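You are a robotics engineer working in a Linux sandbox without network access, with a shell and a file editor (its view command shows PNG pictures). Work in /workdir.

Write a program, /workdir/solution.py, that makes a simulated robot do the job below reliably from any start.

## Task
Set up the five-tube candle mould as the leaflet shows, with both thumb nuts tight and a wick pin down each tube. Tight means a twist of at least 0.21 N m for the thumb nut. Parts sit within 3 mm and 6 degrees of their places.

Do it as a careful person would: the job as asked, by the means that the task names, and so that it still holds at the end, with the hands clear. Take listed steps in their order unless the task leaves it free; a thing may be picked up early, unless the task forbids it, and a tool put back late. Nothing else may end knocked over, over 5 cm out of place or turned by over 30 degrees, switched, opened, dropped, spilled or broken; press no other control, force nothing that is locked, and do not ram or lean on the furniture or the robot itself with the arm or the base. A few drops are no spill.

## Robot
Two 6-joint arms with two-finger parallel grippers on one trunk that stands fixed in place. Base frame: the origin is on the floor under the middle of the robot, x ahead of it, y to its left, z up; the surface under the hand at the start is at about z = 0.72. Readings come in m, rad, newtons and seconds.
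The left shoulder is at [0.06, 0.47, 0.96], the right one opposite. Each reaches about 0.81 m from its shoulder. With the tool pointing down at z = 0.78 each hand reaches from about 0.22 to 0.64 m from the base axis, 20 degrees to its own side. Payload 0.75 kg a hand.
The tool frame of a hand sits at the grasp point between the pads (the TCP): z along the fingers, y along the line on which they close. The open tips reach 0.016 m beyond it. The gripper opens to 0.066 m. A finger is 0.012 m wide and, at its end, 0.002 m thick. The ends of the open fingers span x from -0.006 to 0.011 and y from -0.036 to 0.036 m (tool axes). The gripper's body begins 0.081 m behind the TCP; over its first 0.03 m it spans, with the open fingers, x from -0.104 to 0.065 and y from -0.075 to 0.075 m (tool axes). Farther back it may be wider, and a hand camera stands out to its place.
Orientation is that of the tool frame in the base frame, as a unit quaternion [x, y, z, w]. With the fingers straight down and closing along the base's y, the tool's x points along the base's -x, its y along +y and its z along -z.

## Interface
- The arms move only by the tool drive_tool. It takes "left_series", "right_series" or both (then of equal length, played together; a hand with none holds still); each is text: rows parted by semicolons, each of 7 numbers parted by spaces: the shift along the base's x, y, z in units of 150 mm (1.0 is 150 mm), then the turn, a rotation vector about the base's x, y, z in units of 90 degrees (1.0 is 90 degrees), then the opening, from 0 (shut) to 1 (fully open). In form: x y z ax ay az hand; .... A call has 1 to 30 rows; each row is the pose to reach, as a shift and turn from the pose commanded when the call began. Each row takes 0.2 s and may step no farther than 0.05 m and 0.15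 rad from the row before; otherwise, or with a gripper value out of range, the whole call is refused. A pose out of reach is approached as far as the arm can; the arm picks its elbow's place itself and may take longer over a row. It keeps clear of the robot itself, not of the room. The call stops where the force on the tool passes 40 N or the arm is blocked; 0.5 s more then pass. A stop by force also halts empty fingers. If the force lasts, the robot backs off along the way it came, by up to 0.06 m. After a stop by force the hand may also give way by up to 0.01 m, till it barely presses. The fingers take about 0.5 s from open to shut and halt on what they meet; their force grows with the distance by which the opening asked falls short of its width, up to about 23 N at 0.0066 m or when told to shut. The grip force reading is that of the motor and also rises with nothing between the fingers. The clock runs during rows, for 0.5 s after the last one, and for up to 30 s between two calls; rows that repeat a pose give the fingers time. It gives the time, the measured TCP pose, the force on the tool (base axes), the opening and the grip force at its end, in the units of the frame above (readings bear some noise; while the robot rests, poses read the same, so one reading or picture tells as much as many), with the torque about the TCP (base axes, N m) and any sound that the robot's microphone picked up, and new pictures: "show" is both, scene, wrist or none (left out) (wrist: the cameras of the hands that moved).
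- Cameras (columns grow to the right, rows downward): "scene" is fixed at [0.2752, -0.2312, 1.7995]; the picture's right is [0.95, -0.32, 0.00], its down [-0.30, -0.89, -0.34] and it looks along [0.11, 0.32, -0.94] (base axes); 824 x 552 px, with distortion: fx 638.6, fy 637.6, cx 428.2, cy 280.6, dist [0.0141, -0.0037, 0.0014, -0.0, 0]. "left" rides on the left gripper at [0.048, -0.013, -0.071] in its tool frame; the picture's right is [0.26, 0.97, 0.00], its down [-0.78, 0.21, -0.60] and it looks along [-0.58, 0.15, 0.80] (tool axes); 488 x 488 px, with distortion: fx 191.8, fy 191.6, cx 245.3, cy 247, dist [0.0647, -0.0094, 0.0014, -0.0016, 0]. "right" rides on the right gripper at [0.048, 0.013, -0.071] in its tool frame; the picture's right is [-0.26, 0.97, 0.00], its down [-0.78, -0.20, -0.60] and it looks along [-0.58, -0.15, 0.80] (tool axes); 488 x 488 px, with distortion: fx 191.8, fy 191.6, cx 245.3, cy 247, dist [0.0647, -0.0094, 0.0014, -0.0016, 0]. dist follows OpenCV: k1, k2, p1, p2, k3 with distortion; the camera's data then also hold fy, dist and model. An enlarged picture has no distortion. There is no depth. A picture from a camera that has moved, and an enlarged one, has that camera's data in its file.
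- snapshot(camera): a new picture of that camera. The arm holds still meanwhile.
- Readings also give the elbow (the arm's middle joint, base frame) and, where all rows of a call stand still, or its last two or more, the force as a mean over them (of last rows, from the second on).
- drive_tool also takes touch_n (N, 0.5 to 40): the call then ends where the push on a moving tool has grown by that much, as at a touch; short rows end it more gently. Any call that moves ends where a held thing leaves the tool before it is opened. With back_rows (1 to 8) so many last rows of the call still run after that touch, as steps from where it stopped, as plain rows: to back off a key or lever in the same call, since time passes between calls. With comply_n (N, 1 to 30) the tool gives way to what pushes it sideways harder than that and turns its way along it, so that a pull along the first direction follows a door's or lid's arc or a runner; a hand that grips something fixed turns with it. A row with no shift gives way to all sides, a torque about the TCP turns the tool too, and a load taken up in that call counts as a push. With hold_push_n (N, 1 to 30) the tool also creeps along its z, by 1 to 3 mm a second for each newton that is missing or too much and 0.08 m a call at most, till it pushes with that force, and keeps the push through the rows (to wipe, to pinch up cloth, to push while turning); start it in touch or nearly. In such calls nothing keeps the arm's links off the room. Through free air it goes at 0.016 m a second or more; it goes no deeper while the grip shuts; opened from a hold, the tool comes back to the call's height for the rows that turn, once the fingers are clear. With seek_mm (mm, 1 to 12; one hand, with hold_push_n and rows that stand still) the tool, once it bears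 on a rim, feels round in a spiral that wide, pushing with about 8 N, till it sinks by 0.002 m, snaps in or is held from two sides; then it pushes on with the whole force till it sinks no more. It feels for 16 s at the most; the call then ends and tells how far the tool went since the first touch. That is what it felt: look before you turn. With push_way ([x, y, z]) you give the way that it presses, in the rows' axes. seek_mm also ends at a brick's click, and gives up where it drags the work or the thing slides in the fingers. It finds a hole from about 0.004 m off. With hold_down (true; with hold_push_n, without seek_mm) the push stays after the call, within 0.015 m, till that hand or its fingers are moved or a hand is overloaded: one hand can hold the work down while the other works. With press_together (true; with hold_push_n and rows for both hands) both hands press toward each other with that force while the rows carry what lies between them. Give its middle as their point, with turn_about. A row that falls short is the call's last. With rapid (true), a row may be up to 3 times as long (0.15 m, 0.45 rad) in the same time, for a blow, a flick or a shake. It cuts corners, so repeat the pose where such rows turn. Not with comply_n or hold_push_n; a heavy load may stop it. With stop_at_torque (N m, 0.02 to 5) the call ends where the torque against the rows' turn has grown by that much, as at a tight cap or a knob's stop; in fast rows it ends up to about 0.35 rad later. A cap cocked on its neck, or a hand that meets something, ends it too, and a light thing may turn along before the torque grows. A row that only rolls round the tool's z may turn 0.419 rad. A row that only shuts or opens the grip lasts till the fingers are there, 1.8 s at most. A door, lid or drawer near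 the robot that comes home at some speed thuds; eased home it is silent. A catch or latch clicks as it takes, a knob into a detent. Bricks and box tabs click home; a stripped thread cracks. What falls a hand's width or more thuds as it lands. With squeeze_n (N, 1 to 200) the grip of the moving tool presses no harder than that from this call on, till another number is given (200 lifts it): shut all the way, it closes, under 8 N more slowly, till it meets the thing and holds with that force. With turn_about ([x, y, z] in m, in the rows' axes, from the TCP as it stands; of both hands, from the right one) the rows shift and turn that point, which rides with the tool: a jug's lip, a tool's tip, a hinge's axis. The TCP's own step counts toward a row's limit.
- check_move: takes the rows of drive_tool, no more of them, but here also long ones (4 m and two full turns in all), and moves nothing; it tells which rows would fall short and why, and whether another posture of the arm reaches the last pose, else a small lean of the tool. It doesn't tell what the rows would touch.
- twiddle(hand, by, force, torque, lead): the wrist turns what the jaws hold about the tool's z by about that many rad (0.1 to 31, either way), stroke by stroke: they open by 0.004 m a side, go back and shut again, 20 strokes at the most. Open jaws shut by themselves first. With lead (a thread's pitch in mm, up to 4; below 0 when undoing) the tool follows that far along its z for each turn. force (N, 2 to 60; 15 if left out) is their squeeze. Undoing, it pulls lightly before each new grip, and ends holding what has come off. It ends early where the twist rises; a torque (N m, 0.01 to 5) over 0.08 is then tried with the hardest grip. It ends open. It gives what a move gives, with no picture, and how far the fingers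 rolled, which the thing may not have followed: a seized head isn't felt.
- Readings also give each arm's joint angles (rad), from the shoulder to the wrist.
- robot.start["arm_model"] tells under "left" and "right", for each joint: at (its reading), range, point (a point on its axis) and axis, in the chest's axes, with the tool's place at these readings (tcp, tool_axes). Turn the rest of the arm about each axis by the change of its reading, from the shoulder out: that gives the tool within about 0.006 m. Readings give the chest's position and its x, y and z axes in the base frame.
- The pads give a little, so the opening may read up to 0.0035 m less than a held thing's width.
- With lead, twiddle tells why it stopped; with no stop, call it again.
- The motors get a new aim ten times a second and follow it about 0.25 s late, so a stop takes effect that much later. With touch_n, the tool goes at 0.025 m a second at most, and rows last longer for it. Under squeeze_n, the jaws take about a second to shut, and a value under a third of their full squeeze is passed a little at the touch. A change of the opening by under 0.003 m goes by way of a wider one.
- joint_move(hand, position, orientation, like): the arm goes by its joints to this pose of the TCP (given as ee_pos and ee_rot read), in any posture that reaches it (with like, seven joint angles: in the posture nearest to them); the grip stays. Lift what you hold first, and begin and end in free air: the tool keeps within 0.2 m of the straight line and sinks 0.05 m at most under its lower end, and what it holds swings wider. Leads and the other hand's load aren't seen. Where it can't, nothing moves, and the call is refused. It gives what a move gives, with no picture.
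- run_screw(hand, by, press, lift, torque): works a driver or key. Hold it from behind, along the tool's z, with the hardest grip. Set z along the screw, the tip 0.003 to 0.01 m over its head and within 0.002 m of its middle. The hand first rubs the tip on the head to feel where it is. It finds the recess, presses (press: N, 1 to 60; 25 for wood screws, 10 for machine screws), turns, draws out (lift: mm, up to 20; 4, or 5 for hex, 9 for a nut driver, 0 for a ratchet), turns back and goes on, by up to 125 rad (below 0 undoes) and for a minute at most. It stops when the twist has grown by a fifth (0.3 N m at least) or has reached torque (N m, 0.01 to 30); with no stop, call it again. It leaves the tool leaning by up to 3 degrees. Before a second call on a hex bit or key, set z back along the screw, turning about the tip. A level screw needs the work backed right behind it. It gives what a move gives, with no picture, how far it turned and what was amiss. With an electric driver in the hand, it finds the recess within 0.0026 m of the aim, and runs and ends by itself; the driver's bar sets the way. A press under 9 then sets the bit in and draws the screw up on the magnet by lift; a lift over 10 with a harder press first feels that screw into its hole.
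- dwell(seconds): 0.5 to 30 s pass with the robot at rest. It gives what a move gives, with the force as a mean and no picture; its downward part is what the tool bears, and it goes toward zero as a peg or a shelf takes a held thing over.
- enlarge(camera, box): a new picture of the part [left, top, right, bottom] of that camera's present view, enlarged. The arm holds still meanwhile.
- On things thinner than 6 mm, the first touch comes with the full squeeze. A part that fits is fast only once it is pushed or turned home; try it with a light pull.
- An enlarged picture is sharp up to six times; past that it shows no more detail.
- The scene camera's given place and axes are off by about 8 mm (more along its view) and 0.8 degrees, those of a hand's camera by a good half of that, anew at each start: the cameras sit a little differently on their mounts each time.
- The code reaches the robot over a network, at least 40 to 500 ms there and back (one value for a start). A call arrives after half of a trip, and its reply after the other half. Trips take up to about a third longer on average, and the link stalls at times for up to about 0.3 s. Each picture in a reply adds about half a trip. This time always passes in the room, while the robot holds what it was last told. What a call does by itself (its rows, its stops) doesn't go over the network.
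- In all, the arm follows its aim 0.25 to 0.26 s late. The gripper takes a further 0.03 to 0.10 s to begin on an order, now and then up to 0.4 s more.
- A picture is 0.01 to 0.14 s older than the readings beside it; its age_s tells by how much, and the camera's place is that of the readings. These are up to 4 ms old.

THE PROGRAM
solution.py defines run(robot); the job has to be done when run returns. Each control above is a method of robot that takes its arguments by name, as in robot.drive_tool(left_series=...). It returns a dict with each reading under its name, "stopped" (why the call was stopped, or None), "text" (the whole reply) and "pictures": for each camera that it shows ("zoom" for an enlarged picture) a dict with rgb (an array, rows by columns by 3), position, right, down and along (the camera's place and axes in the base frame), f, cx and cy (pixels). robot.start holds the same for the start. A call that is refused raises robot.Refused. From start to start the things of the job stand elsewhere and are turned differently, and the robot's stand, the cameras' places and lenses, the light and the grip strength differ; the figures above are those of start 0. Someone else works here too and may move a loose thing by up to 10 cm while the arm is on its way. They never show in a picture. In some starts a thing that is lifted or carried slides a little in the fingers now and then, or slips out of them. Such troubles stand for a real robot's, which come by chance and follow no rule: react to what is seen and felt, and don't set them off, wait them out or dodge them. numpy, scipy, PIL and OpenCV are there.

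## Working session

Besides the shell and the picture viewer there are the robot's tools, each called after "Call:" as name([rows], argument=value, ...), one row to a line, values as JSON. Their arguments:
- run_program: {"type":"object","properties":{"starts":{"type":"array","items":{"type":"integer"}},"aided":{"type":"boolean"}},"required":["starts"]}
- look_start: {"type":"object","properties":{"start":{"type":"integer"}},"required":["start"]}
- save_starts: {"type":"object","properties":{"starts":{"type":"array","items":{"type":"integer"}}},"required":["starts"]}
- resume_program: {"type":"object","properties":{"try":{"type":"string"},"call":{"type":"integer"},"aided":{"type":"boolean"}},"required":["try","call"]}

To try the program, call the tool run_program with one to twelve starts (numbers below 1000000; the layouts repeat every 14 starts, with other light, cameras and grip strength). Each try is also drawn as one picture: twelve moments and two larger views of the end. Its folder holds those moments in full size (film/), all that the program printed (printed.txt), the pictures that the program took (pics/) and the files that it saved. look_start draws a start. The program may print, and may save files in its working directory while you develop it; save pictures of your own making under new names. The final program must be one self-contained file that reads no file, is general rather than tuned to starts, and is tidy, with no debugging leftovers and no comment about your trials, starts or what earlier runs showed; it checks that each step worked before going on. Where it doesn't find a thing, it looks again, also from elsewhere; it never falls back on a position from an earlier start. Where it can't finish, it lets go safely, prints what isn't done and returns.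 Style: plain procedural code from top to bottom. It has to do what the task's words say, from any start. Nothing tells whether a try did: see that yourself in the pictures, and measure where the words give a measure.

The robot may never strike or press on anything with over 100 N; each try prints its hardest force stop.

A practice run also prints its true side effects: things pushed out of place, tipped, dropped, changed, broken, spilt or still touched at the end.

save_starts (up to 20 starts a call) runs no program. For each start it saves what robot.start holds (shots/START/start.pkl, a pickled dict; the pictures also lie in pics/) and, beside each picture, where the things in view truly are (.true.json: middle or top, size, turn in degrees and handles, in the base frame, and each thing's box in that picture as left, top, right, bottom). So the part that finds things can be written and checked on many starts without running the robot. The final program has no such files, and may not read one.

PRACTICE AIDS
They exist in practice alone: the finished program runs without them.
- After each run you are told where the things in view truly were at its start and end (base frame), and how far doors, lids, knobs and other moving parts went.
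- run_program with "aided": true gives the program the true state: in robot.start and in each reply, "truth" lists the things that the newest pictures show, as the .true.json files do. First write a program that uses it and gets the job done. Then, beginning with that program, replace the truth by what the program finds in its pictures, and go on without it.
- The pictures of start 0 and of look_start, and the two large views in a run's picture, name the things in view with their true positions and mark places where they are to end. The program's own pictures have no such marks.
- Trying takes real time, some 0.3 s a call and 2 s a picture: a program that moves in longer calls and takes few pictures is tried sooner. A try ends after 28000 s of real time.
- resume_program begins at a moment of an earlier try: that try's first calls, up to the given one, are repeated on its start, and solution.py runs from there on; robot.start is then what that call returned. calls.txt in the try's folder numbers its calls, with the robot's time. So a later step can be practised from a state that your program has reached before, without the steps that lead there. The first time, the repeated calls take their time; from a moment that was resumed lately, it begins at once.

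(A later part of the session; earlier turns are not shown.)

```bash
cd /workdir; wc -l src/*; cat src/45_move.py src/80_handle.py
```

```text
   141 src/10_core.py
   140 src/20_shapes.py
   167 src/30_fit.py
   148 src/40_robot.py
   227 src/45_move.py
   354 src/50_find.py
   110 src/60_calibrate.py
   302 src/70_plan.py
   448 src/80_handle.py
   143 src/90_run.py
  2180 total
# ---------------------------------------------------------------- moving
# The joints sag under the arm's weight and stick within a band about their command. Each arm keeps
# "aim", the motor angles it should now have, and "slack", the side of that band each joint is on.

def droop(hand, q):
    """How far each joint's command must lead against gravity, and half the width of its friction band."""
    elbow, wrist, tool = links(hand, np.vstack([q, q + 1e-4 * np.eye(6)]))
    energy = 9.81e-3 * (0.9 * elbow[:, 2, 3] + 0.41 * wrist[:, 2, 3] + 0.75 * (tool @ [-20, 0, -110, 1])[:, 2])
    load = (energy[1:] - energy[0]) / 1e-4
    return (np.array([0, 2.5 * load[1] - 2, -10.5, 12 * load[3], 11 * load[4], 0]) / 1000,
            np.array([4, 2.5 + 1.25 * abs(load[1]), 5.2, 1.2, 0.8, 3]) / 1000)


def aimed_pose(hand):
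    return forward(hand, ARM[hand]["aim"] + ARM[hand]["offset"])


def take_bearings(hand):
    """Reckon the next move from where the arm is read to be."""
    ARM[hand]["aim"] = read_joints(hand)


def drive(hand, path, **options):
    """Run through a series of joint angles. Gives why the robot stopped short, or None."""
    arm = ARM[hand]
    commands = []
    for q in np.vstack([arm["aim"], path - arm["offset"]]):
        arm["slack"] = np.clip(arm["slack"] + (q - arm["aim"]) / 0.0005, -1, 1)
        arm["aim"] = q
        lead, band = droop(hand, q)
        commands.append(forward(hand, q + lead + arm["slack"] * band))
    for first in range(0, len(path), 30):
        origin, rows = commands[first], []
        for T in commands[first + 1:first + 31]:
            row = np.r_[(T - origin)[:3, 3] / 150, to_vector(T @ inv(origin))[3:] / (np.pi / 2), arm["gap"] / FULL_GAP]
            rows.append(" ".join("%.6f" % v for v in row))
        stopped = call("drive_tool", **{hand + "_series": "; ".join(rows)}, **options)["stopped"]
        if arm["held"] and finger_gap(hand) < EMPTY_GAP:
            thing, arm["held"] = arm["held"], None
            forget(thing)
            raise Trouble("the %s has left the fingers" % thing["kind"])
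        if stopped:
            take_bearings(hand)
            return stopped
    return None


def eased(rows):
    """Fractions of a way that would take so many rows at full pace, with a gentle start and end."""
    n = int(np.ceil(rows + 1e-6))
    steps = np.r_[0.4, np.ones(n - 1), 0.5, 0.15] if n > 1 else np.ones(1)
    return np.cumsum(steps) / steps.sum()


def slide(hand, goal, pace, **options):
    """Move the tool in a straight line, pace mm a row."""
    start = aimed_pose(hand)
    way = to_vector(inv(start) @ goal)
    poses = [start @ to_pose(way * s) for s in eased(max(norm(way[:3]) / pace, norm(way[3:]) / 0.08))]
    return drive(hand, inverse(hand, np.array(poses)), **options)


def go(hand, goal, pace=25):
    """A straight move through free air."""
    for near_enough in (9, 18):
        take_bearings(hand)
        stopped = slide(hand, goal, pace)
        if stopped:
            raise Trouble("the %s arm was stopped: %s" % (hand, stopped))
        if norm((goal - tool_pose(hand))[:3, 3]) < near_enough:
            return
    raise Trouble("the %s arm is held back" % hand)


def level_miss(tool, goal, points):
    return (apply(goal, points) - apply(tool, points))[:, :2]


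def height_over(hand, goal, points):
    return (apply(tool_pose(hand), points) - apply(goal, points))[:, 2].mean()


def wrist_turn(hand, q, points, wanted):
    """The turn of the wrist joints alone that moves points of the tool sideways as wanted."""
    J = np.array([level_miss(forward(hand, q), T, points).ravel() for T in forward(hand, q + 1e-4 * np.eye(6)[3:])]) / 1e-4
    return np.r_[0, 0, 0, np.linalg.solve(J @ J.T + np.diag([400, 400, 4000]), J @ np.ravel(wanted))]


def step_down(hand, goal, points, height, within):
    """Sink to a height over the goal while the wrist, whose joints stick least, keeps points of the tool in line."""
    take_bearings(hand)
    q = joints(hand)
    miss = level_miss(forward(hand, q), goal, points)
    if norm(miss, axis=1).max() > within:
        q += 0.85 * wrist_turn(hand, q, points, miss)
    tool = forward(hand, q)
    drop = (apply(tool, points) - apply(goal, points))[:, 2].mean() - height
    return slide(hand, shift(z=0 if -2.4 < drop < 0.7 else -drop) @ tool, 4)


def way_out(tool):
    """Upward within the plane between the fingers, for each tool pose."""
    way = UP - tool[..., 2:3, 1] * tool[..., :3, 1]
    return way / norm(way, axis=-1, keepdims=True)


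def line_up(hand, goal, points, height, within, way=UP):
    """Come down to a height over the goal, with points of the tool straight over their places."""
    for back in (10, 5):
        go(hand, shift(*UP * height + way * back) @ goal, 8)
        if norm(level_miss(tool_pose(hand), goal, points).mean(0)) < 1.8:
            break
    bent = 0.0
    for i in range(30):
        miss = norm(level_miss(tool_pose(hand), goal, points), axis=1).max()
        above = height_over(hand, goal, points) - height
        if miss < within * (1 + i / 10) and -2.5 < above < 1.2 + min(i / 3, 1) + i / 30:
            return
        step_down(hand, goal, points, height + np.clip(above, 0, min(miss, 2)) * (i < 4), 0.8 * within)
        bent = max(bent + (tool_pose(hand) - aimed_pose(hand))[2, 3] - 1, 0) * (above > 0)
        if bent > 9:
            break
    raise Trouble("the %s hand does not get to its place" % hand)


def wiggle(hand, points, radius):
    """Move points of the tool once round a small circle; the second of two lags, so that the part also swivels."""
    take_bearings(hand)
    q = joints(hand)
    path = []
    for i, size in enumerate(radius * np.r_[0.5, np.ones(9), 0.5, 0]):
        angles = i * np.pi / 4 + radius * (1 + np.arange(len(points)))
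        path.append(q + wrist_turn(hand, q, points, size * np.c_[np.cos(angles), np.sin(angles)]))
    return drive(hand, np.array(path))


def lower(hand, goal, points, floor=-8, guided=False):
    """Ease down to the goal, or to a floor over it, and wiggle where the part catches. Gives the height reached.

    The soft arm presses with about 1 N for each mm that it is bent. A guided part goes faster and is steered less.
    A small part that has landed well off its place is lined up again, as it would lever at what it stands on.
    """
    height, bent, radius, landings = height_over(hand, goal, points), 0.0, 1.5, 1
    while height > floor and (bent < 4 or height > 2.2 and radius < 5):
        if bent < 4:
            step = 12 if guided and height > 25 and bent < 1.5 else min(4, 6 - bent, height - floor + 1.5)
            stopped = step_down(hand, goal, points, height - step, 0.7 + guided if bent < 1.5 else np.inf)
        elif guided or len(points) > 1 or height < 4.5 or norm(level_miss(tool_pose(hand), goal, points)) < 0.9 + radius / 2:
            step, stopped = 0, wiggle(hand, points, radius)
            radius += 0.7
        elif landings < 4:
            line_up(hand, goal, points, height + 3.5, 0.6)
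            height, bent, radius, landings = height_over(hand, goal, points), 0.0, 1.5, landings + 1
            continue
        else:
            break
        sunk = height - height_over(hand, goal, points)
        height, bent = height - sunk, max(bent + step - sunk, 0)
        if sunk > 2.5:
            bent, radius = min(bent, max(step - sunk, 0)), 1.5
        bent = max(bent, WORLD["readings"][hand + "_contact_force"][2] - 7)
        if stopped:
            break
    return height


def grip(hand, gap, **options):
    """Set the fingers' opening, and give the opening that they reach."""
    arm = ARM[hand]
    arm["gap"] = min(gap, FULL_GAP)
    drive(hand, np.tile(arm["aim"] + arm["offset"], (2, 1)), **options)
    return finger_gap(hand)


def lowest(poses, gap, load=()):
    """Height over the table of the lowest point of a hand and its load, for each tool pose."""
    points = np.vstack(hand_pieces(gap) + [np.reshape(load, (-1, 3))])
    return (poses[..., 2, :3] @ points.T).min(-1) + poses[..., 2, 3] - WORLD["table"]


def raised(poses, gap, load=()):
    """The tool poses, lifted as far as needed to pass over everything on the table."""
    return shift(z=np.maximum(CLEAR_HEIGHT - lowest(poses, gap, load), 0)) @ poses


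def load_points(hand):
    held = ARM[hand]["held"]
    return points_of(held["kind"], held["in_hand"]) if held else ()
< truncated lines 241-402 >
...r(hand, target, planned):
    """The tool pose nearest to the planned one that holds the part upright at the target."""
    thing = ARM[hand]["held"]
    yaw = yaw_of(inv(target) @ planned @ thing["in_hand"])
    if COUNT[thing["kind"]] == 1:
        yaw = np.pi * round(yaw / np.pi)
    return target @ turn("z", yaw) @ inv(thing["in_hand"])


def let_go(hand):
    """Take the push off, open the fingers a little and draw them up."""
    thing, arm = ARM[hand]["held"], ARM[hand]
    tool = tool_pose(hand)
    thing["pose"], arm["held"] = tool @ thing["in_hand"], None
    go(hand, shift(z=2) @ tool)
    grip(hand, PARTS[thing["kind"]]["width"] + LEAVE_ROOM)
    if abs(tool[2, 1]) > 0.1:
        tool = shift(*18 * way_out(tool)) @ tool
        go(hand, tool, 8)
    go(hand, shift(z=35) @ tool, 8)


def lead_ends(kind):
    """The points of a part that enter the mould first."""
    return np.array([(x, 0, 0) for x in (POSTS if COUNT[kind] == 1 else [0])])


def lead_points(thing):
    return apply(thing["in_hand"], lead_ends(thing["kind"]))


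def lay_down(hand, goal):
    go(hand, shift(z=12) @ goal)
    lower(hand, goal, [PAD])
    let_go(hand)


def set_down(hand, spot):
    """Stand the held part on the table."""
    lay_down(hand, tool_for(hand, spot, carry_over(hand, spot)))


def put_down(hand):
    """Empty the hand: a pin goes back into its hole, another part onto free table, and what can't stand to where it lay."""
    thing = ARM[hand]["held"]
    if thing["rest"] or thing["kind"] != "pin":
        for spot in () if thing["rest"] else free_spots(thing, {hand, nearest_hand(base_pose())}, 20) + [thing["home"]]:
            if leave_pose(hand, spot) is not None:
                return set_down(hand, spot)
        travel(hand, thing["taken_at"])
        return lay_down(hand, thing["taken_at"])
    depth = pin_depth(thing["home"])
    hole = shift(*apply(thing["home"], depth * UP) - depth * UP)
    goal = tool_for(hand, hole, carry_over(hand, hole))
    go(hand, shift(z=depth + 22) @ goal)
    sight_held(hand)
    goal = tool_for(hand, hole, goal)
    line_up(hand, goal, lead_points(thing), depth + 2.5, 0.5)
    if lower_deep(hand, goal, depth) > depth - 30:
        raise Trouble("the pin does not go back into its hole")
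    let_go(hand)


def sight_seat(hand, slot, planned):
    """Measure the mould from just over the seat, or from beside it where the load or the hand's lean hides it."""
    kind = ARM[hand]["held"]["kind"]
    entry = shift(z=PARTS[kind]["depth"]) @ aim_for(kind, slot)
    over = shift(z=22) @ tool_for(hand, entry, planned)
    steps = []
    if COUNT[kind] == 1:
        eye = (inv(base_pose()) @ over @ ARM[hand]["mount"])[1, 3]
        near, far = min(2.5 * abs(eye) - 110, 0), 110 + 2.5 * abs(eye)
        steps = [np.sign(eye) * step * base_pose()[:2, 1] for step in (near, 0.7 * near, far, 0.4 * near)]
    elif kind == "pin" and lean_of(over @ DOWN) > 30 * DEG:
        steps = [-60 * over[:2, 2]]
    views = [shift(*step) @ over for step in steps if joint_room(hand, inverse(hand, shift(*step) @ over)) > 0.02]
    go(hand, (views + [over])[0], 20)
    sight_mould(hand, entry)
    if views:
        go(hand, over, 20)


def aim_for(kind, slot):
    """Where a part has to be let go: in its seat, or a nut at the start of its thread."""
    return shift(z=THREAD * (kind == "nut")) @ slot_pose(kind, slot)


def off_seat(kind, slot, pose):
    """How far a part, at the height where it is held, is from where it belongs."""
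    return apply(inv(slot_pose(kind, slot)) @ pose, PARTS[kind]["hold"] * UP) - PARTS[kind]["hold"] * UP


def sits_true(kind, slot, pose):
    off = off_seat(kind, slot, pose)
    return norm(off[:2]) < 3 and -5 < off[2] < 2.5 and lean_of(pose) < 4 * DEG


def check_seat(hand, thing, slot):
    """Look at a part that was let go, and may have tipped or dropped since; it counts as set in only where it sits true."""
    kind, others = thing["kind"], besides(thing)
    pic = look_at(hand, [points_of(kind, thing["pose"]), points_of(kind, slot_pose(kind, slot))], 28)
    found = fit([pic], SHAPES[kind], thing["pose"], spread(1, 1, 1.5, 0.7, 0.7, 0.5), others)
    if found["score"] < 0.5 or not sits_true(kind, slot, found["pose"]):
        with suppress(Trouble):
            sight_mould(hand, thing["pose"])
        tipped = fit([pic], SHAPES[kind], thing["pose"], spread(2, 2, 3, 7, 7, 7), others)
        found = max(found, tipped, seat_fit(pic, kind, slot, others), key=lambda f: f["score"])
    thing["pose"] = found["pose"]
    if found["score"] < 0.36 or not sits_true(kind, slot, found["pose"]):
        raise Trouble("the %s does not sit in its place" % kind)
    thing.update(slot=slot, seat=shift(slot, 0, PARTS[kind]["seat"]), pose=slot_pose(kind, slot))


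def straighten(hand, seat, depth):
    """Turn a part upright about where it has entered its way down to the height of a seat.

    Gives the tool's goal at the end of that way, and the height of the part's highest lead point over the seat.
    """
    thing = ARM[hand]["held"]
    with suppress(Trouble):
        sight_held(hand)
    pose = tool_pose(hand) @ thing["in_hand"]
    mouth = upright(pose @ shift(z=seat + depth - pose[2, 3]))
    goal = shift(z=seat - mouth[2, 3]) @ mouth @ inv(thing["in_hand"])
    height = apply(tool_pose(hand), lead_points(thing))[:, 2].max() - seat
    if lean_of(pose) > 1.2 * DEG:
        go(hand, shift(z=height) @ goal, 3)
    return goal, height


def lower_deep(hand, goal, depth, stir=0.0):
    """Lower a part that has a long way in, stirring it by so many mm at the mouth. Gives the height reached.

    It first goes in a little and is looked at, as it tips in the fingers where one end only has entered.
    """
    thing = ARM[hand]["held"]
    seat = (goal @ thing["in_hand"])[2, 3]
    if stir:
        lower(hand, goal, lead_points(thing), depth - 2)
        wiggle(hand, lead_points(thing), stir)
    lower(hand, goal, lead_points(thing), depth - 7)
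    for tries_left in (2, 1, 0):
        goal, height = straighten(hand, seat, depth)
        if height < depth - 3:
            height = lower(hand, goal, lead_points(thing), guided=True)
        if not (thing["kind"] == "pin" and NEAR_HOME < height < depth - 40 and tries_left):
            return height
        go(hand, shift(z=height + 30) @ goal, 8)


def set_in(hand, slot):
    """Put the held part into its seat in the mould; once it is well in, it is not pulled out again.

    A tube gets a single try, since it may have tipped its seal.
    """
    thing = ARM[hand]["held"]
    kind, depth = thing["kind"], PARTS[thing["kind"]]["depth"]
    planned = carry_over(hand, slot_pose(kind, slot))
    for stir in (0,) if kind == "tube" else (0, 1.5, 2.5):
        sight_seat(hand, slot, planned)
        sight_held(hand)
        goal = tool_for(hand, aim_for(kind, slot), planned)
        line_up(hand, goal, lead_points(thing), depth + 2.5, PARTS[kind]["play"])
        height = lower_deep(hand, goal, depth, stir) if depth > 20 else lower(hand, goal, lead_points(thing))
        if height < (depth - 3 if COUNT[kind] == 1 else max(depth - 46, NEAR_HOME)):
            let_go(hand)
            return screw_down(thing, slot) if kind == "nut" else check_seat(hand, thing, slot)
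        go(hand, shift(z=depth + 14 - height) @ tool_pose(hand), 8)
    raise Trouble("the %s does not go in" % kind)


def push_home(thing, slot):
    """Take a fresh hold of a part that has stuck on its way in, a long one near its low end, and ease it down or off."""
    kind, depth, target = thing["kind"], PARTS[thing["kind"]]["depth"], slot_pose(thing["kind"], slot)
    way = plan(kind, thing["pose"], target, besides(thing), np.clip(-2000 * thing["pose"][2, 0], -80, 80) * (COUNT[kind] == 1))
    if way["cost"] == np.inf:
        raise Trouble("no hand gets at the %s" % kind)
    hand = way["hand"]
    seize(hand, thing, way["take"])
    goal, height = straighten(hand, target[2, 3], depth)
    if height > depth - 2:
        go(hand, shift(z=height + 14) @ goal, 4)
        return set_in(hand, slot)
    lower(hand, goal, lead_points(thing), guided=True)
    let_go(hand)
    check_seat(hand, thing, slot)


def drag_out(nut):
    """Draw a nut that no hand gets at into the open, with a pin as a hook, and put the pin back."""
    pin, way, (start, end) = plan_drag(nut)
    hand = way["hand"]
    take(hand, pin, way["take"])
    travel(hand, start)
    go(hand, shift(z=35) @ start)
    sight_held(hand)
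    if norm(lead_points(pin) - PAD) > PARTS["pin"]["hold"] + 7:
        raise Trouble("the pin has slid in the fingers")
    hook = tool_for(hand, shift(z=4) @ upright(nut["pose"]), start)
    line_up(hand, hook, lead_points(pin), 14, 1.0)
    go(hand, hook, 4)
    pull = (end - hook)[:2, 3]
    go(hand, shift(*pull) @ hook, 5)
    nut["pose"] = shift(*pull) @ nut["pose"]
    go(hand, shift(*pull, 25) @ hook, 8)
    sight_held(hand)
    put_down(hand)
    survey()


def look_alikes(thing):
    """Poses, leaning or lying on something, in which a fallen part would look the same from where it was found."""
    kind, pose = thing["kind"], thing["pose"]
    head = apply(pose, PARTS[kind]["hold"] * UP)
    ray = thing["eye"] - head
    axis = np.cross(ray, bed_of(thing)[:3, 0])
    poses = [shift(*head + ray * lift / ray[2]) @ to_pose(np.r_[0, 0, 0, axis / norm(axis) * pitch * DEG]) @ shift(*-head) @ pose
             for lift in (0, 22, 45) for pitch in (0, -14, 14, -28, 28, -42, 42)]
    return [pose] + [T for T in poses[1:] if -12 < points_of(kind, T)[:, 2].min() - WORLD["table"] < 50]


def locate(thing):
    """Measure a fallen part from two more sides."""
    kind, poses, middle = thing["kind"], look_alikes(thing), middle_of(thing["kind"], thing["pose"])
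    hand, across = nearest_hand(shift(*middle)), bed_of(thing)[:3, 1]
    doubts, scores = [rest_doubt(thing, 5, 3, 7)] * len(poses), np.ones(len(poses))
    for side in (-70, 70):
        hover(hand, middle + side * across)
        pic = look_at(hand, [points_of(kind, T) for T in poses], 20)
        for i, pose in enumerate(poses):
            found = fit([pic], SHAPES[kind], pose, doubts[i], besides(thing))
            poses[i], doubts[i] = found["pose"], inv(inv(doubts[i]) + found["info"] / 4) + spread(1, 1, 1, 0.3, 0.3, 0.3)
            scores[i] = min(scores[i], found["score"] * (found["count"] > 24) - 0.06 * (i > 0))
    if scores.max() < least_score(thing) - 0.08:
        forget(thing)
        raise Trouble("the %s is not where it was" % kind)
    thing["pose"] = poses[scores.argmax()]


def take_over(hand, thing, grasp):
    """Grip a part that the other hand holds out, looking at it twice on the way."""
    hold = apply(grasp, PAD)
    for back, across in ((50, 4), (24, 1.5)):
        go(hand, thing["pose"] @ grasp @ shift(z=-back), 15)
        found = sight(hand, thing, spread(across, across, across, 1.5, 1.5, 1.5, shift(*hold)))
        if found["score"] < 0.36:
            raise Trouble("the %s can't be made out in the other hand" % thing["kind"])
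        thing["pose"] = found["pose"]
    for back in (18, 0, 0, 0, 0):
        if norm(apply(tool_pose(hand), PAD) - apply(thing["pose"], hold)) > 1.5:
            go(hand, thing["pose"] @ grasp @ shift(z=-back), 6)
    shut_on(hand, thing, hold)


def pass_over(thing, way):
    """Hand a part that was picked up fallen to the other hand, which takes it from its top."""
    giver, taker, gap = way["giver"], way["hand"], PARTS[thing["kind"]]["width"] + TAKE_ROOM
    park(giver)
    ARM[taker]["gap"] = gap
    travel(taker, stand_off(taker, way["meeting"] @ way["taken"] @ shift(z=-50)))
    travel(giver, stand_off(giver, way["meeting"] @ way["given"]))
    try:
        go(giver, way["meeting"] @ way["given"], 15)
        sight_held(giver)
        take_over(taker, thing, way["taken"])
        ARM[giver]["held"] = None
        thing.update(rest=0, home=way["spot"], taken_at=way["leave"])
        grip(giver, gap)
    finally:
        empty, grasp = (giver, way["given"]) if ARM[taker]["held"] else (taker, way["taken"])
        clear = way["meeting"] @ grasp @ shift(z=-50)
        go(empty, clear, 10)
        go(empty, stand_off(empty, clear))
        park(empty)
    sight_held(taker)


def swing(hand, grasp, angle, rise, pace, **options):
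    """Turn the hand about the axis of the nut that it has, or would have, in this grasp."""
    take_bearings(hand)
    way = eased(abs(angle) / pace)
    tools = tool_pose(hand) @ inv(grasp) @ turn("z", way * angle) @ shift(z=way * rise) @ grasp
    return drive(hand, inverse(hand, tools), **options)


def screw_down(thing, slot):
    """Run a nut that stands on its post down the thread, till one fresh grip after another meets the full twist."""
    hand, grasp, start, end = plan_strokes(slot)
    park(HANDS[hand == "left"])
    rise(hand)
    ARM[hand]["gap"] = PARTS["nut"]["width"] + TAKE_ROOM
    height, stops = np.clip((thing["pose"] - slot_pose("nut", slot))[2, 3], 0, THREAD), 0
    to_turn = THREAD / PITCH * 2 * np.pi
    travel(hand, slot_pose("nut", slot) @ turn("z", start) @ grasp)
    while to_turn > -45:
        go(hand, shift(z=height + 14) @ slot_pose("nut", slot) @ turn("z", start) @ grasp, 8)
        sight_mould(hand, slot_pose("nut", slot))
        thing["pose"] = shift(z=height) @ slot_pose("nut", slot)
        found = sight(hand, thing, spread(0.5, 0.5, 2, 0.7, 0.7, 10))
        if found["score"] < 0.36:
            raise Trouble("the nut is not on its post")
        height = (found["pose"] - slot_pose("nut", slot))[2, 3]
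        if stops > 2 and height < 4:
            yaw = yaw_of(inv(base_pose()) @ found["pose"])
            return thing.update(slot=slot, seat=shift(slot, 0, PARTS["nut"]["seat"]) @ turn("z", yaw), pose=found["pose"])
        if stops > 5:
            raise Trouble("the nut binds on its thread")
        tool = shift(z=0.85 * height) @ slot_pose("nut", slot) @ turn("z", start) @ grasp
        line_up(hand, tool, [PAD], 0, 0.7)
        angle, pace = (0.9, 0.06) if stops else (1.9, 0.07) if height < 2 else (np.inf, 0.11)
        angle = min(angle, start - end)
        advance = PITCH * angle / (2 * np.pi)
        if grip(hand, 0, squeeze_n=200) > 22 and norm((tool_pose(hand) - tool)[:3, 3]) < 4.5:
            go(hand, shift(z=-1.5) @ tool_pose(hand))
            stopped = swing(hand, grasp, -angle, -advance, pace, stop_at_torque=TIGHT * (1.35 if to_turn > -18 else 1.05))
            twist = WORLD["readings"][hand + "_moment"][2] - WRIST_FRICTION
            stops = stops + 1 if stopped or twist > 1.35 * TIGHT else max(stops - 0.5 * (twist < 0.7 * TIGHT), 0)
            height, to_turn = height - advance, to_turn - angle
        else:
            to_turn -= 0.5
        grip(hand, PARTS["nut"]["width"] + TAKE_ROOM)
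        turned = start - yaw_of(inv(base_pose()) @ tool_pose(hand) @ inv(grasp))
        swing(hand, grasp, (turned + 0.5) % (2 * np.pi) - 0.5, 14, 0.13)
    raise Trouble("the nut does not get tight")
```

```bash
cd /workdir; cat src/90_run.py src/10_core.py; cat tools/dev.py; cat build.sh
```

```text
# ---------------------------------------------------------------- the job

def has_entered(thing, slot):
    """Whether a part is on its way into its seat; of a long one, one end is enough."""
    kind, ends = thing["kind"], lead_ends(thing["kind"])
    off = inv(aim_for(kind, slot)) @ thing["pose"]
    return lean_of(off) < (30 if COUNT[kind] == 1 else 8) * DEG and any(
        norm(end[:2] - ends[:, :2], axis=1).min() < 4 and -12 < end[2] < PARTS[kind]["depth"] - 2 for end in apply(off, ends))


def leave_at_halt(thing, way):
    if way["slot"] is None:
        return set_down(way["hand"], way["spot"])
    next_slot = open_slots(thing["kind"])[-1]
    set_in(way["hand"], way["slot"])
    if way["slot"] != next_slot:
        thing["slot"] = None


def move_to_halt(thing, way):
    take(way["hand"], thing, way["take"])
    leave_at_halt(thing, way)


def stand_up(thing):
    """Set a fallen part upright again; the passing is planned anew once it is known how it lies in the fingers."""
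    locate(thing)
    way = plan_pass(thing, fallen_grasps(thing))
    if way["cost"] == np.inf:
        forget(thing)
    else:
        take(way["giver"], thing, thing["pose"] @ way["given"])
        way = plan_pass(thing, [(way["giver"], inv(thing["in_hand"]), 0)])
    if way["cost"] == np.inf:
        raise Trouble("the hands can't stand the fallen %s up" % thing["kind"])
    pass_over(thing, way)
    leave_at_halt(thing, way)


def make_room(thing):
    """Deal with a part that no hand can bring to its place."""
    look_closer(thing["pose"][:3, 3])
    blocking = in_the_way(thing)
    for other in blocking:
        if other["kind"] != "pin":
            halt = plan_halt(other, slot_pose(other["kind"], open_slots(other["kind"])[-1]))
            if halt["cost"] < np.inf:
                return move_to_halt(other, halt)
    if thing["kind"] == "nut" and plan("nut", thing["pose"], thing["pose"], besides(thing))["cost"] == np.inf:
        return drag_out(thing)
    raise Trouble("no hand can bring the %s to its place" % thing["kind"])


def fit_one(kind):
    """Bring one more part of this kind into the mould, or at least nearer to it."""
    things = sorted((t for t in loose(kind) if not t["rest"]), key=lambda t: -t["pose"][1, 3])
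    things = [t for t in things if on_mould(kind, t["pose"])] or things
    if not things:
        raise Trouble("no %s is in sight" % kind)
    slots = open_slots(kind)[::-1]
    for slot in slots:
        if kind not in ("seal", "pin") and has_entered(things[0], slot):
            return screw_down(things[0], slot) if kind == "nut" else push_home(things[0], slot)
    pairs = [(t, slots[0]) for t in things] if kind == "pin" else zip(things, slots)
    ways = [(plan(kind, t["pose"], slot_pose(kind, slot), besides(t)), t, slot) for t, slot in pairs]
    for way, thing, slot in sorted(ways, key=lambda w: w[0]["cost"]):
        if way["cost"] > (25 if kind == "pin" else 10):
            halt = plan_halt(thing, slot_pose(kind, slot))
            if halt["cost"] + 3 < way["cost"]:
                return move_to_halt(thing, halt)
        if way["cost"] < np.inf:
            take(way["hand"], thing, way["take"])
            return set_in(way["hand"], slot)
    make_room(things[0])


def lay_ready():
    """Move the trough, the bar and the nuts clear while the hands can still get at them past the mould."""
    later = [{"kind": "tube", "pose": slot_pose("tube", slot)} for slot in SOCKETS]
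    for thing in loose("trough") + loose("bar") + loose("nut"):
        kind = thing["kind"]
        target = thing["pose"] if kind == "nut" else slot_pose(kind, 0)
        cost = plan(kind, thing["pose"], target, besides(thing) + later)["cost"]
        if cost > (25 if kind == "nut" else 10):
            halt = plan_halt(thing, slot_pose(kind, open_slots(kind)[0]), later)
            if halt["cost"] < cost:
                move_to_halt(thing, halt)
        if kind != "nut":
            later.append({"kind": kind, "pose": target})


def parts_to_fit():
    return [kind for kind in PARTS for _ in range(COUNT[kind] - len(of_kind(kind)) + len(loose(kind)))]


def next_step():
    kind = parts_to_fit()[0]
    if not THINGS:
        calibrate()
    if WORLD.get("surveyed for") != kind:
        survey()
        WORLD["surveyed for"] = kind
    for hand in HANDS:
        held = ARM[hand]["held"]
        if held and held["kind"] == kind == "pin" and not held["rest"] and WORLD["setbacks"] % 2:
            for slot in open_slots(kind)[::-1]:
                if leave_pose(hand, slot_pose(kind, slot)) is not None:
                    return leave_at_halt(held, {"hand": hand, "slot": slot})
        if held:
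            put_down(hand)
    if parts_to_fit()[0] != kind:
        return
    if WORLD["setbacks"] % 3 != 2 or all(t["rest"] for t in loose(kind)):
        for thing in loose():
            if thing["rest"] and (thing["kind"] != "pin" or kind == "pin"):
                stand_up(thing)
    if kind == "tube" and len(open_slots(kind)) == COUNT[kind]:
        lay_ready()
    if open_slots(kind):
        fit_one(kind)


def run(robot):
    set_up(robot)
    steps_in_vain, fewest = 0, len(parts_to_fit())
    while parts_to_fit() and steps_in_vain < 12:
        try:
            next_step()
        except (Trouble, robot.Refused) as trouble:
            print("Setback:", trouble)
            WORLD["setbacks"] += 1
            WORLD["surveyed for"] = None
        steps_in_vain += 1
        if len(parts_to_fit()) < fewest:
            steps_in_vain, WORLD["setbacks"], fewest = 0, 0, len(parts_to_fit())
    for clear in (put_down, put_down, park):
        for hand in HANDS:
            try:
                if ARM[hand]["held"] or clear is park:
                    clear(hand)
            except (Trouble, robot.Refused) as trouble:
                print("Setback:", trouble)
    print("Not done; still to be fitted: " + ", ".join(parts_to_fit()) if parts_to_fit() else "The mould is set up.")
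"""Set up the five-tube candle mould: seals, tubes, trough, wick bar, thumb nuts, wick pins.

The program calibrates both arms and all cameras on the mould base, finds each part by fitting
its edges to the pictures, and sets it in under the eye of the hand's camera.
Lengths are in mm, angles in rad, and poses are 4 x 4 matrices in the robot's base frame.
"""
from contextlib import suppress

import cv2
import numpy as np
from numpy.linalg import inv, norm
from scipy.ndimage import maximum_filter
from scipy.optimize import least_squares
from scipy.spatial import ConvexHull
from scipy.spatial.transform import Rotation

DEG = np.pi / 180
HANDS = ("left", "right")
SIDE = {"left": -1, "right": 1}
FULL_GAP, EMPTY_GAP = 66.0, 1.0
CLEAR_HEIGHT = 175.0
LEAFLET_X = 660.0        # the leaflet leans at the far side of the table, from here on
STAND_EDGE = (192, 846)  # x and z of the front edge of the robot's own stand, with a margin
UP = np.array([0.0, 0.0, 1.0])

WORLD = {}   # the robot, its last readings, the table height, the scene camera's correction
ARM = {}     # for each hand: link lengths, calibration, what it was last told, what it holds
THINGS = []  # what is on the table: dicts with kind, pose and, once set in, slot


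class Trouble(Exception):
    """A step did not work."""


# ---------------------------------------------------------------- poses

def shift(x=0.0, y=0.0, z=0.0):
    p = np.stack(np.broadcast_arrays(x, y, z), -1)
    T = np.tile(np.eye(4), p.shape[:-1] + (1, 1))
    T[..., :3, 3] = p
    return T


def turn(axis, angle):
    i, j = {"x": (1, 2), "y": (2, 0), "z": (0, 1)}[axis]
    T = np.tile(np.eye(4), np.shape(angle) + (1, 1))
    T[..., i, i] = T[..., j, j] = np.cos(angle)
    T[..., j, i] = np.sin(angle)
    T[..., i, j] = -np.sin(angle)
    return T


def to_pose(x):
    """Pose from a shift and a rotation vector."""
    T = shift(*x[:3])
    T[:3, :3] = Rotation.from_rotvec(x[3:6]).as_matrix()
    return T


def to_vector(T):
    return np.r_[T[:3, 3], Rotation.from_matrix(T[:3, :3]).as_rotvec()]


def apply(T, points):
    return np.asarray(points, float) @ T[:3, :3].T + T[:3, 3]


def adjoint(T):
    A = np.zeros((6, 6))
    A[:3, :3] = A[3:, 3:] = T[:3, :3]
    A[:3, 3:] = np.cross(T[:3, 3], T[:3, :3].T).T
    return A


def spread(x, y, z, about_x, about_y, about_z, frame=np.eye(4)):
    """Covariance of a pose from deviations in mm and degrees, taken in a frame given in the part's own."""
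    A = adjoint(frame) * [x, y, z, about_x * DEG, about_y * DEG, about_z * DEG]
    return A @ A.T


def yaw_of(T):
    return np.arctan2(T[1, 0], T[0, 0])


def lean_of(T):
    return np.arccos(np.clip(T[2, 2], -1, 1))


def upright(T):
    return shift(*T[:3, 3]) @ turn("z", yaw_of(T))


# ---------------------------------------------------------------- kinematics

DOWN = turn("y", np.pi)
LINK_TO_TOOL = turn("y", np.pi / 2)
JOINT_LOW = np.array([-0.9, -0.9, 0.42, -1.6, 0.1, -2.95])
JOINT_HIGH = np.array([1.8, 1.21, 2.6, 1.6, 2.1, 2.95])


def links(hand, q):
    """Poses of the elbow, the wrist and the tool for joint angles q[..., 6]."""
    arm, s = ARM[hand], SIDE[hand]
    q = np.moveaxis(np.asarray(q, float), -1, 0)
    elbow = shift(*arm["shoulder"]) @ turn("z", s * q[0]) @ turn("y", q[1] + arm["crook"]) @ shift(z=arm["upper"])
    wrist = elbow @ turn("y", q[2] - arm["crook"] - np.pi / 2) @ shift(x=arm["fore"])
    tool = wrist @ turn("x", s * q[3]) @ turn("y", q[4]) @ turn("x", s * q[5]) @ shift(x=arm["hand"]) @ LINK_TO_TOOL
    return elbow, wrist, tool


def forward(hand, q):
    return links(hand, q)[2]


def inverse(hand, T):
    """Joint angles, elbow up, for tool poses T[..., 4, 4]."""
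    arm, s = ARM[hand], SIDE[hand]
    a, b = arm["upper"], arm["fore"]
    w = T[..., :3, 3] - T[..., :3, 2] * arm["hand"] - arm["shoulder"]
    d = np.clip(norm(w, axis=-1), 50, a + b - 1e-6)
    azimuth = np.arctan2(w[..., 1], w[..., 0])
    rise = np.arctan2(w[..., 2], norm(w[..., :2], axis=-1))
    q1 = np.pi / 2 - rise - np.arccos((a * a + d * d - b * b) / (2 * a * d)) - arm["crook"]
    q2 = np.pi - np.arccos((a * a + b * b - d * d) / (2 * a * b)) + arm["crook"]
    M = turn("y", np.pi / 2 - q1 - q2) @ turn("z", -azimuth) @ T @ LINK_TO_TOOL.T
    return np.stack([s * azimuth, q1, q2, s * np.arctan2(M[..., 1, 0], -M[..., 2, 0]),
                     np.arccos(np.clip(M[..., 0, 0], -1, 1)), s * np.arctan2(M[..., 0, 1], M[..., 0, 2])], -1)


def joint_room(hand, q):
    """How far true joint angles stay inside their range; negative where they leave it."""
    read = q - ARM[hand]["offset"]
    return np.minimum(read - JOINT_LOW, JOINT_HIGH - read).min(-1)


def jacobian(hand, q):
    """Motion of the tool, in its own axes, for a turn of each joint."""
    D = inv(forward(hand, q)) @ forward(hand, q + 1e-5 * np.eye(6))
    return np.array([D[:, 0, 3], D[:, 1, 3], D[:, 2, 3], D[:, 2, 1], D[:, 0, 2], D[:, 1, 0]]) / 1e-5




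# ================================================================ DEV ONLY
import time, pickle, traceback, os
np.set_printoptions(precision=2, suppress=True, linewidth=220)
cv2.setNumThreads(1)
DEV = dict(n=0, calls=0, log=None, last=None, depth=0)
_print = print
def log(*a):
    DEV['log'].write('%4d %6.1f ' % (DEV['calls'], WORLD.get('readings', {}).get('t', 0)) + '  ' * DEV['depth'] + ' '.join(str(x) for x in a) + '\n'); DEV['log'].flush()
def print(*a):
    log('PRINT', *a); _print(*(str(x)[:100] for x in a))
def v6(T): return to_vector(T) * [1, 1, 1, 57.3, 57.3, 57.3]
def brief(x):
    if isinstance(x, dict) and 'kind' in x: return '%s@%s' % (x['kind'], x['pose'][:3, 3].round(0))
    if isinstance(x, np.ndarray) and x.shape == (4, 4): return '%s/%.0f' % (x[:3, 3].round(1), min(lean_of(x), np.pi - lean_of(x)) / DEG)
    if isinstance(x, dict): return '{%s}' % ' '.join('%s=%s' % (k, brief(v)) for k, v in x.items() if k in ('cost', 'hand', 'spot', 'score'))
    if isinstance(x, float): return '%.2f' % x
    if isinstance(x, (list, tuple, np.ndarray)) and len(x) > 6: return '[%d]' % len(x)
    if isinstance(x, (list, tuple)): return '(%s)' % ' '.join(map(brief, x))
    return str(x)
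def traced(name):
    f = globals().get(name)
    if f is None: return
    def g(*a, **k):
        log('>' + name, *map(brief, a)); DEV['depth'] += 1
        try: r = f(*a, **k)
        finally: DEV['depth'] -= 1
        if r is not None: log('<' + name, brief(r))
        return r
    globals()[name] = g
_call = call
def call(control, **k):
    r = _call(control, **k); DEV['calls'] += 1
    if control == 'snapshot' and r.get('truth'): DEV['truth'] = r['truth']
    if control in ('drive_tool', 'twiddle', 'dwell'):
        h = k.get('hand') or ('left' if 'left_series' in k else 'right' if 'right_series' in k else DEV.get('h', 'left')); DEV['h'] = h
        A, T = aimed_pose(h), tool_pose(h)
        snd = [l for l in r['text'].replace('. ', '\n').split('\n') if any(w in l.lower() for w in ('sound', 'click', 'thud', 'crack', 'heard'))]
        log('  .', control[:2], h[0], T[:3, 3].round(1), 'e', (T - A)[:3, 3].round(1), v6(T @ inv(A))[3:].round(1), 'F', np.array(r[h + '_contact_force']).round(0), 'Mz', r[h + '_moment'][2], 'g %.1f' % finger_gap(h), 'f %.0f' % r[h + '_finger_force'], r['stopped'] or '', *snd)
    return r
_fit = fit
def fit(pics, form, prior, cov, others=(), draws=24):
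    r = _fit(pics, form, prior, cov, others, draws); pic = pics[0]
    if pic['rgb'].shape[1] < 900 and r['count'] > 11:
        DEV['n'] += 1; z = 1.5
        im = cv2.resize(pic['rgb'][..., ::-1], None, fx=z, fy=z, interpolation=cv2.INTER_CUBIC)
        for u in project(pic, apply(r['pose'], visible_edges(pic, form, r['pose'], others)[:, :3])):
            cv2.circle(im, tuple(int(v) for v in np.round(((u + .5) * z - .5) * 16)), 12, (0, 255, 255), -1, cv2.LINE_AA, 4)
        cv2.putText(im, '%d %.2f' % (DEV['n'], r['score']), (4, 26), 0, .9, (255, 0, 255), 2)
        cv2.imwrite('f%03d.jpg' % DEV['n'], im, [1, 85])
        pickle.dump(dict(pic={k: v for k, v in pic.items() if k != 'smooth'}, form=form, prior=prior, cov=cov, others=list(others), draws=draws, result=r), DEV['fits'])
        log('  fit f%03d score %.2f n %d d' % (DEV['n'], r['score'], r['count']), v6(inv(prior) @ r['pose']).round(1))
    return r
for _n in 'calibrate survey take set_in set_down sight_seat line_up lower let_go sight_held sight_mould plan_halt screw_down lay_ready park check_seat push_home plan_strokes put_down look_closer drag_out make_room in_the_way find_mould stand_up plan_pass locate take_over pass_over lower_deep straighten'.split(): traced(_n)
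_fit_one = fit_one
def fit_one(*a):
    pickle.dump(dict(ARM=ARM, THINGS=THINGS, WORLD={k: v for k, v in WORLD.items() if k not in ('robot', 'readings', 'overview')}), open('state%04d.pkl' % DEV['calls'], 'wb'))
    log('STEP', *a)
    return _fit_one(*a)
_take_stock = take_stock
def take_stock(pic, *a):
    before = {id(t) for t in THINGS}; keep = list(THINGS); _take_stock(pic, *a)
    log('STOCK gone', *[brief(t) for t in keep if id(t) not in map(id, THINGS)], 'new', *[brief(t) + '/%.0f' % (lean_of(t['pose']) / DEG) for t in THINGS if id(t) not in before and len(before) > 1], 'missing', missing())
    if pic['rgb'].shape[1] > 900:
        cv2.imwrite('o%04d.jpg' % DEV['calls'], pic['rgb'][..., ::-1], [1, 92])
        pickle.dump(({k: v for k, v in pic.items() if k != 'smooth'}, keep, WORLD['table']), open('o%04d.pkl' % DEV['calls'], 'wb'))
        log('SET', *['%s%.2f/%d' % (t['kind'][:2], f['score'], f['count']) for t in THINGS if t['slot'] is not None for f in [_fit([pic], SHAPES[t['kind']], t['pose'], spread(1, 1, .5, .3, .3, 8 if t['kind'] == 'nut' else .3), besides(t), 6)]])
_run = run
def run(robot):
    DEV.update(log=open('log.txt', 'w'), fits=open('fits.pkl', 'wb'), n=0, calls=0, depth=0); t0 = time.time()
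    try: globals().get('main', _run)(robot)
    except Exception: log(traceback.format_exc()); _print(traceback.format_exc()[-400:])
    for h in HANDS: log('CAL', h, ARM[h]['offset'] / DEG, v6(ARM[h]['remount']))
    for t in THINGS: log('THING', t['kind'], t['slot'], v6(t['pose']).round(1), v6(t['seat']).round(1) if t['slot'] is not None else '')
    call('snapshot', camera='scene')
    for u in DEV.get('truth', ()): log('TRUE', u['name'], u.get('centre'), u.get('yaw'), u.get('tilt'))
    _print('real %.0f cpu %.0f sim %.0f' % (time.time() - t0, time.process_time(), WORLD['readings']['t'])); DEV['fits'].close()
def restore(robot, run, n):
    st = pickle.load(open('/workdir/runs/%s/state%04d.pkl' % (run, n), 'rb'))
    ARM.update(st['ARM']); THINGS[:] = st['THINGS']; WORLD.update(st['WORLD']); WORLD.update(robot=robot, readings=dict(robot.start))
    if 'lenses' not in st: st['lenses'] = {c: robot.snapshot(camera=c)['pictures'][c] for c in ('scene', 'left', 'right')}; DEV['calls'] += 3
    robot.start['pictures'] = st['lenses']
    for h in HANDS: take_bearings(h)
def load_fit(run, n):
    f = open('/workdir/runs/%s/fits.pkl' % run, 'rb')
    for i in range(n): d = pickle.load(f)
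    return d
#!/bin/bash
cd /workdir
if [ "$1" = dev ]; then shift; cat src/*.py tools/dev.py "$@" > solution.py; else cat src/*.py > solution.py; fi
python3 -m py_compile solution.py && wc -l solution.py
```

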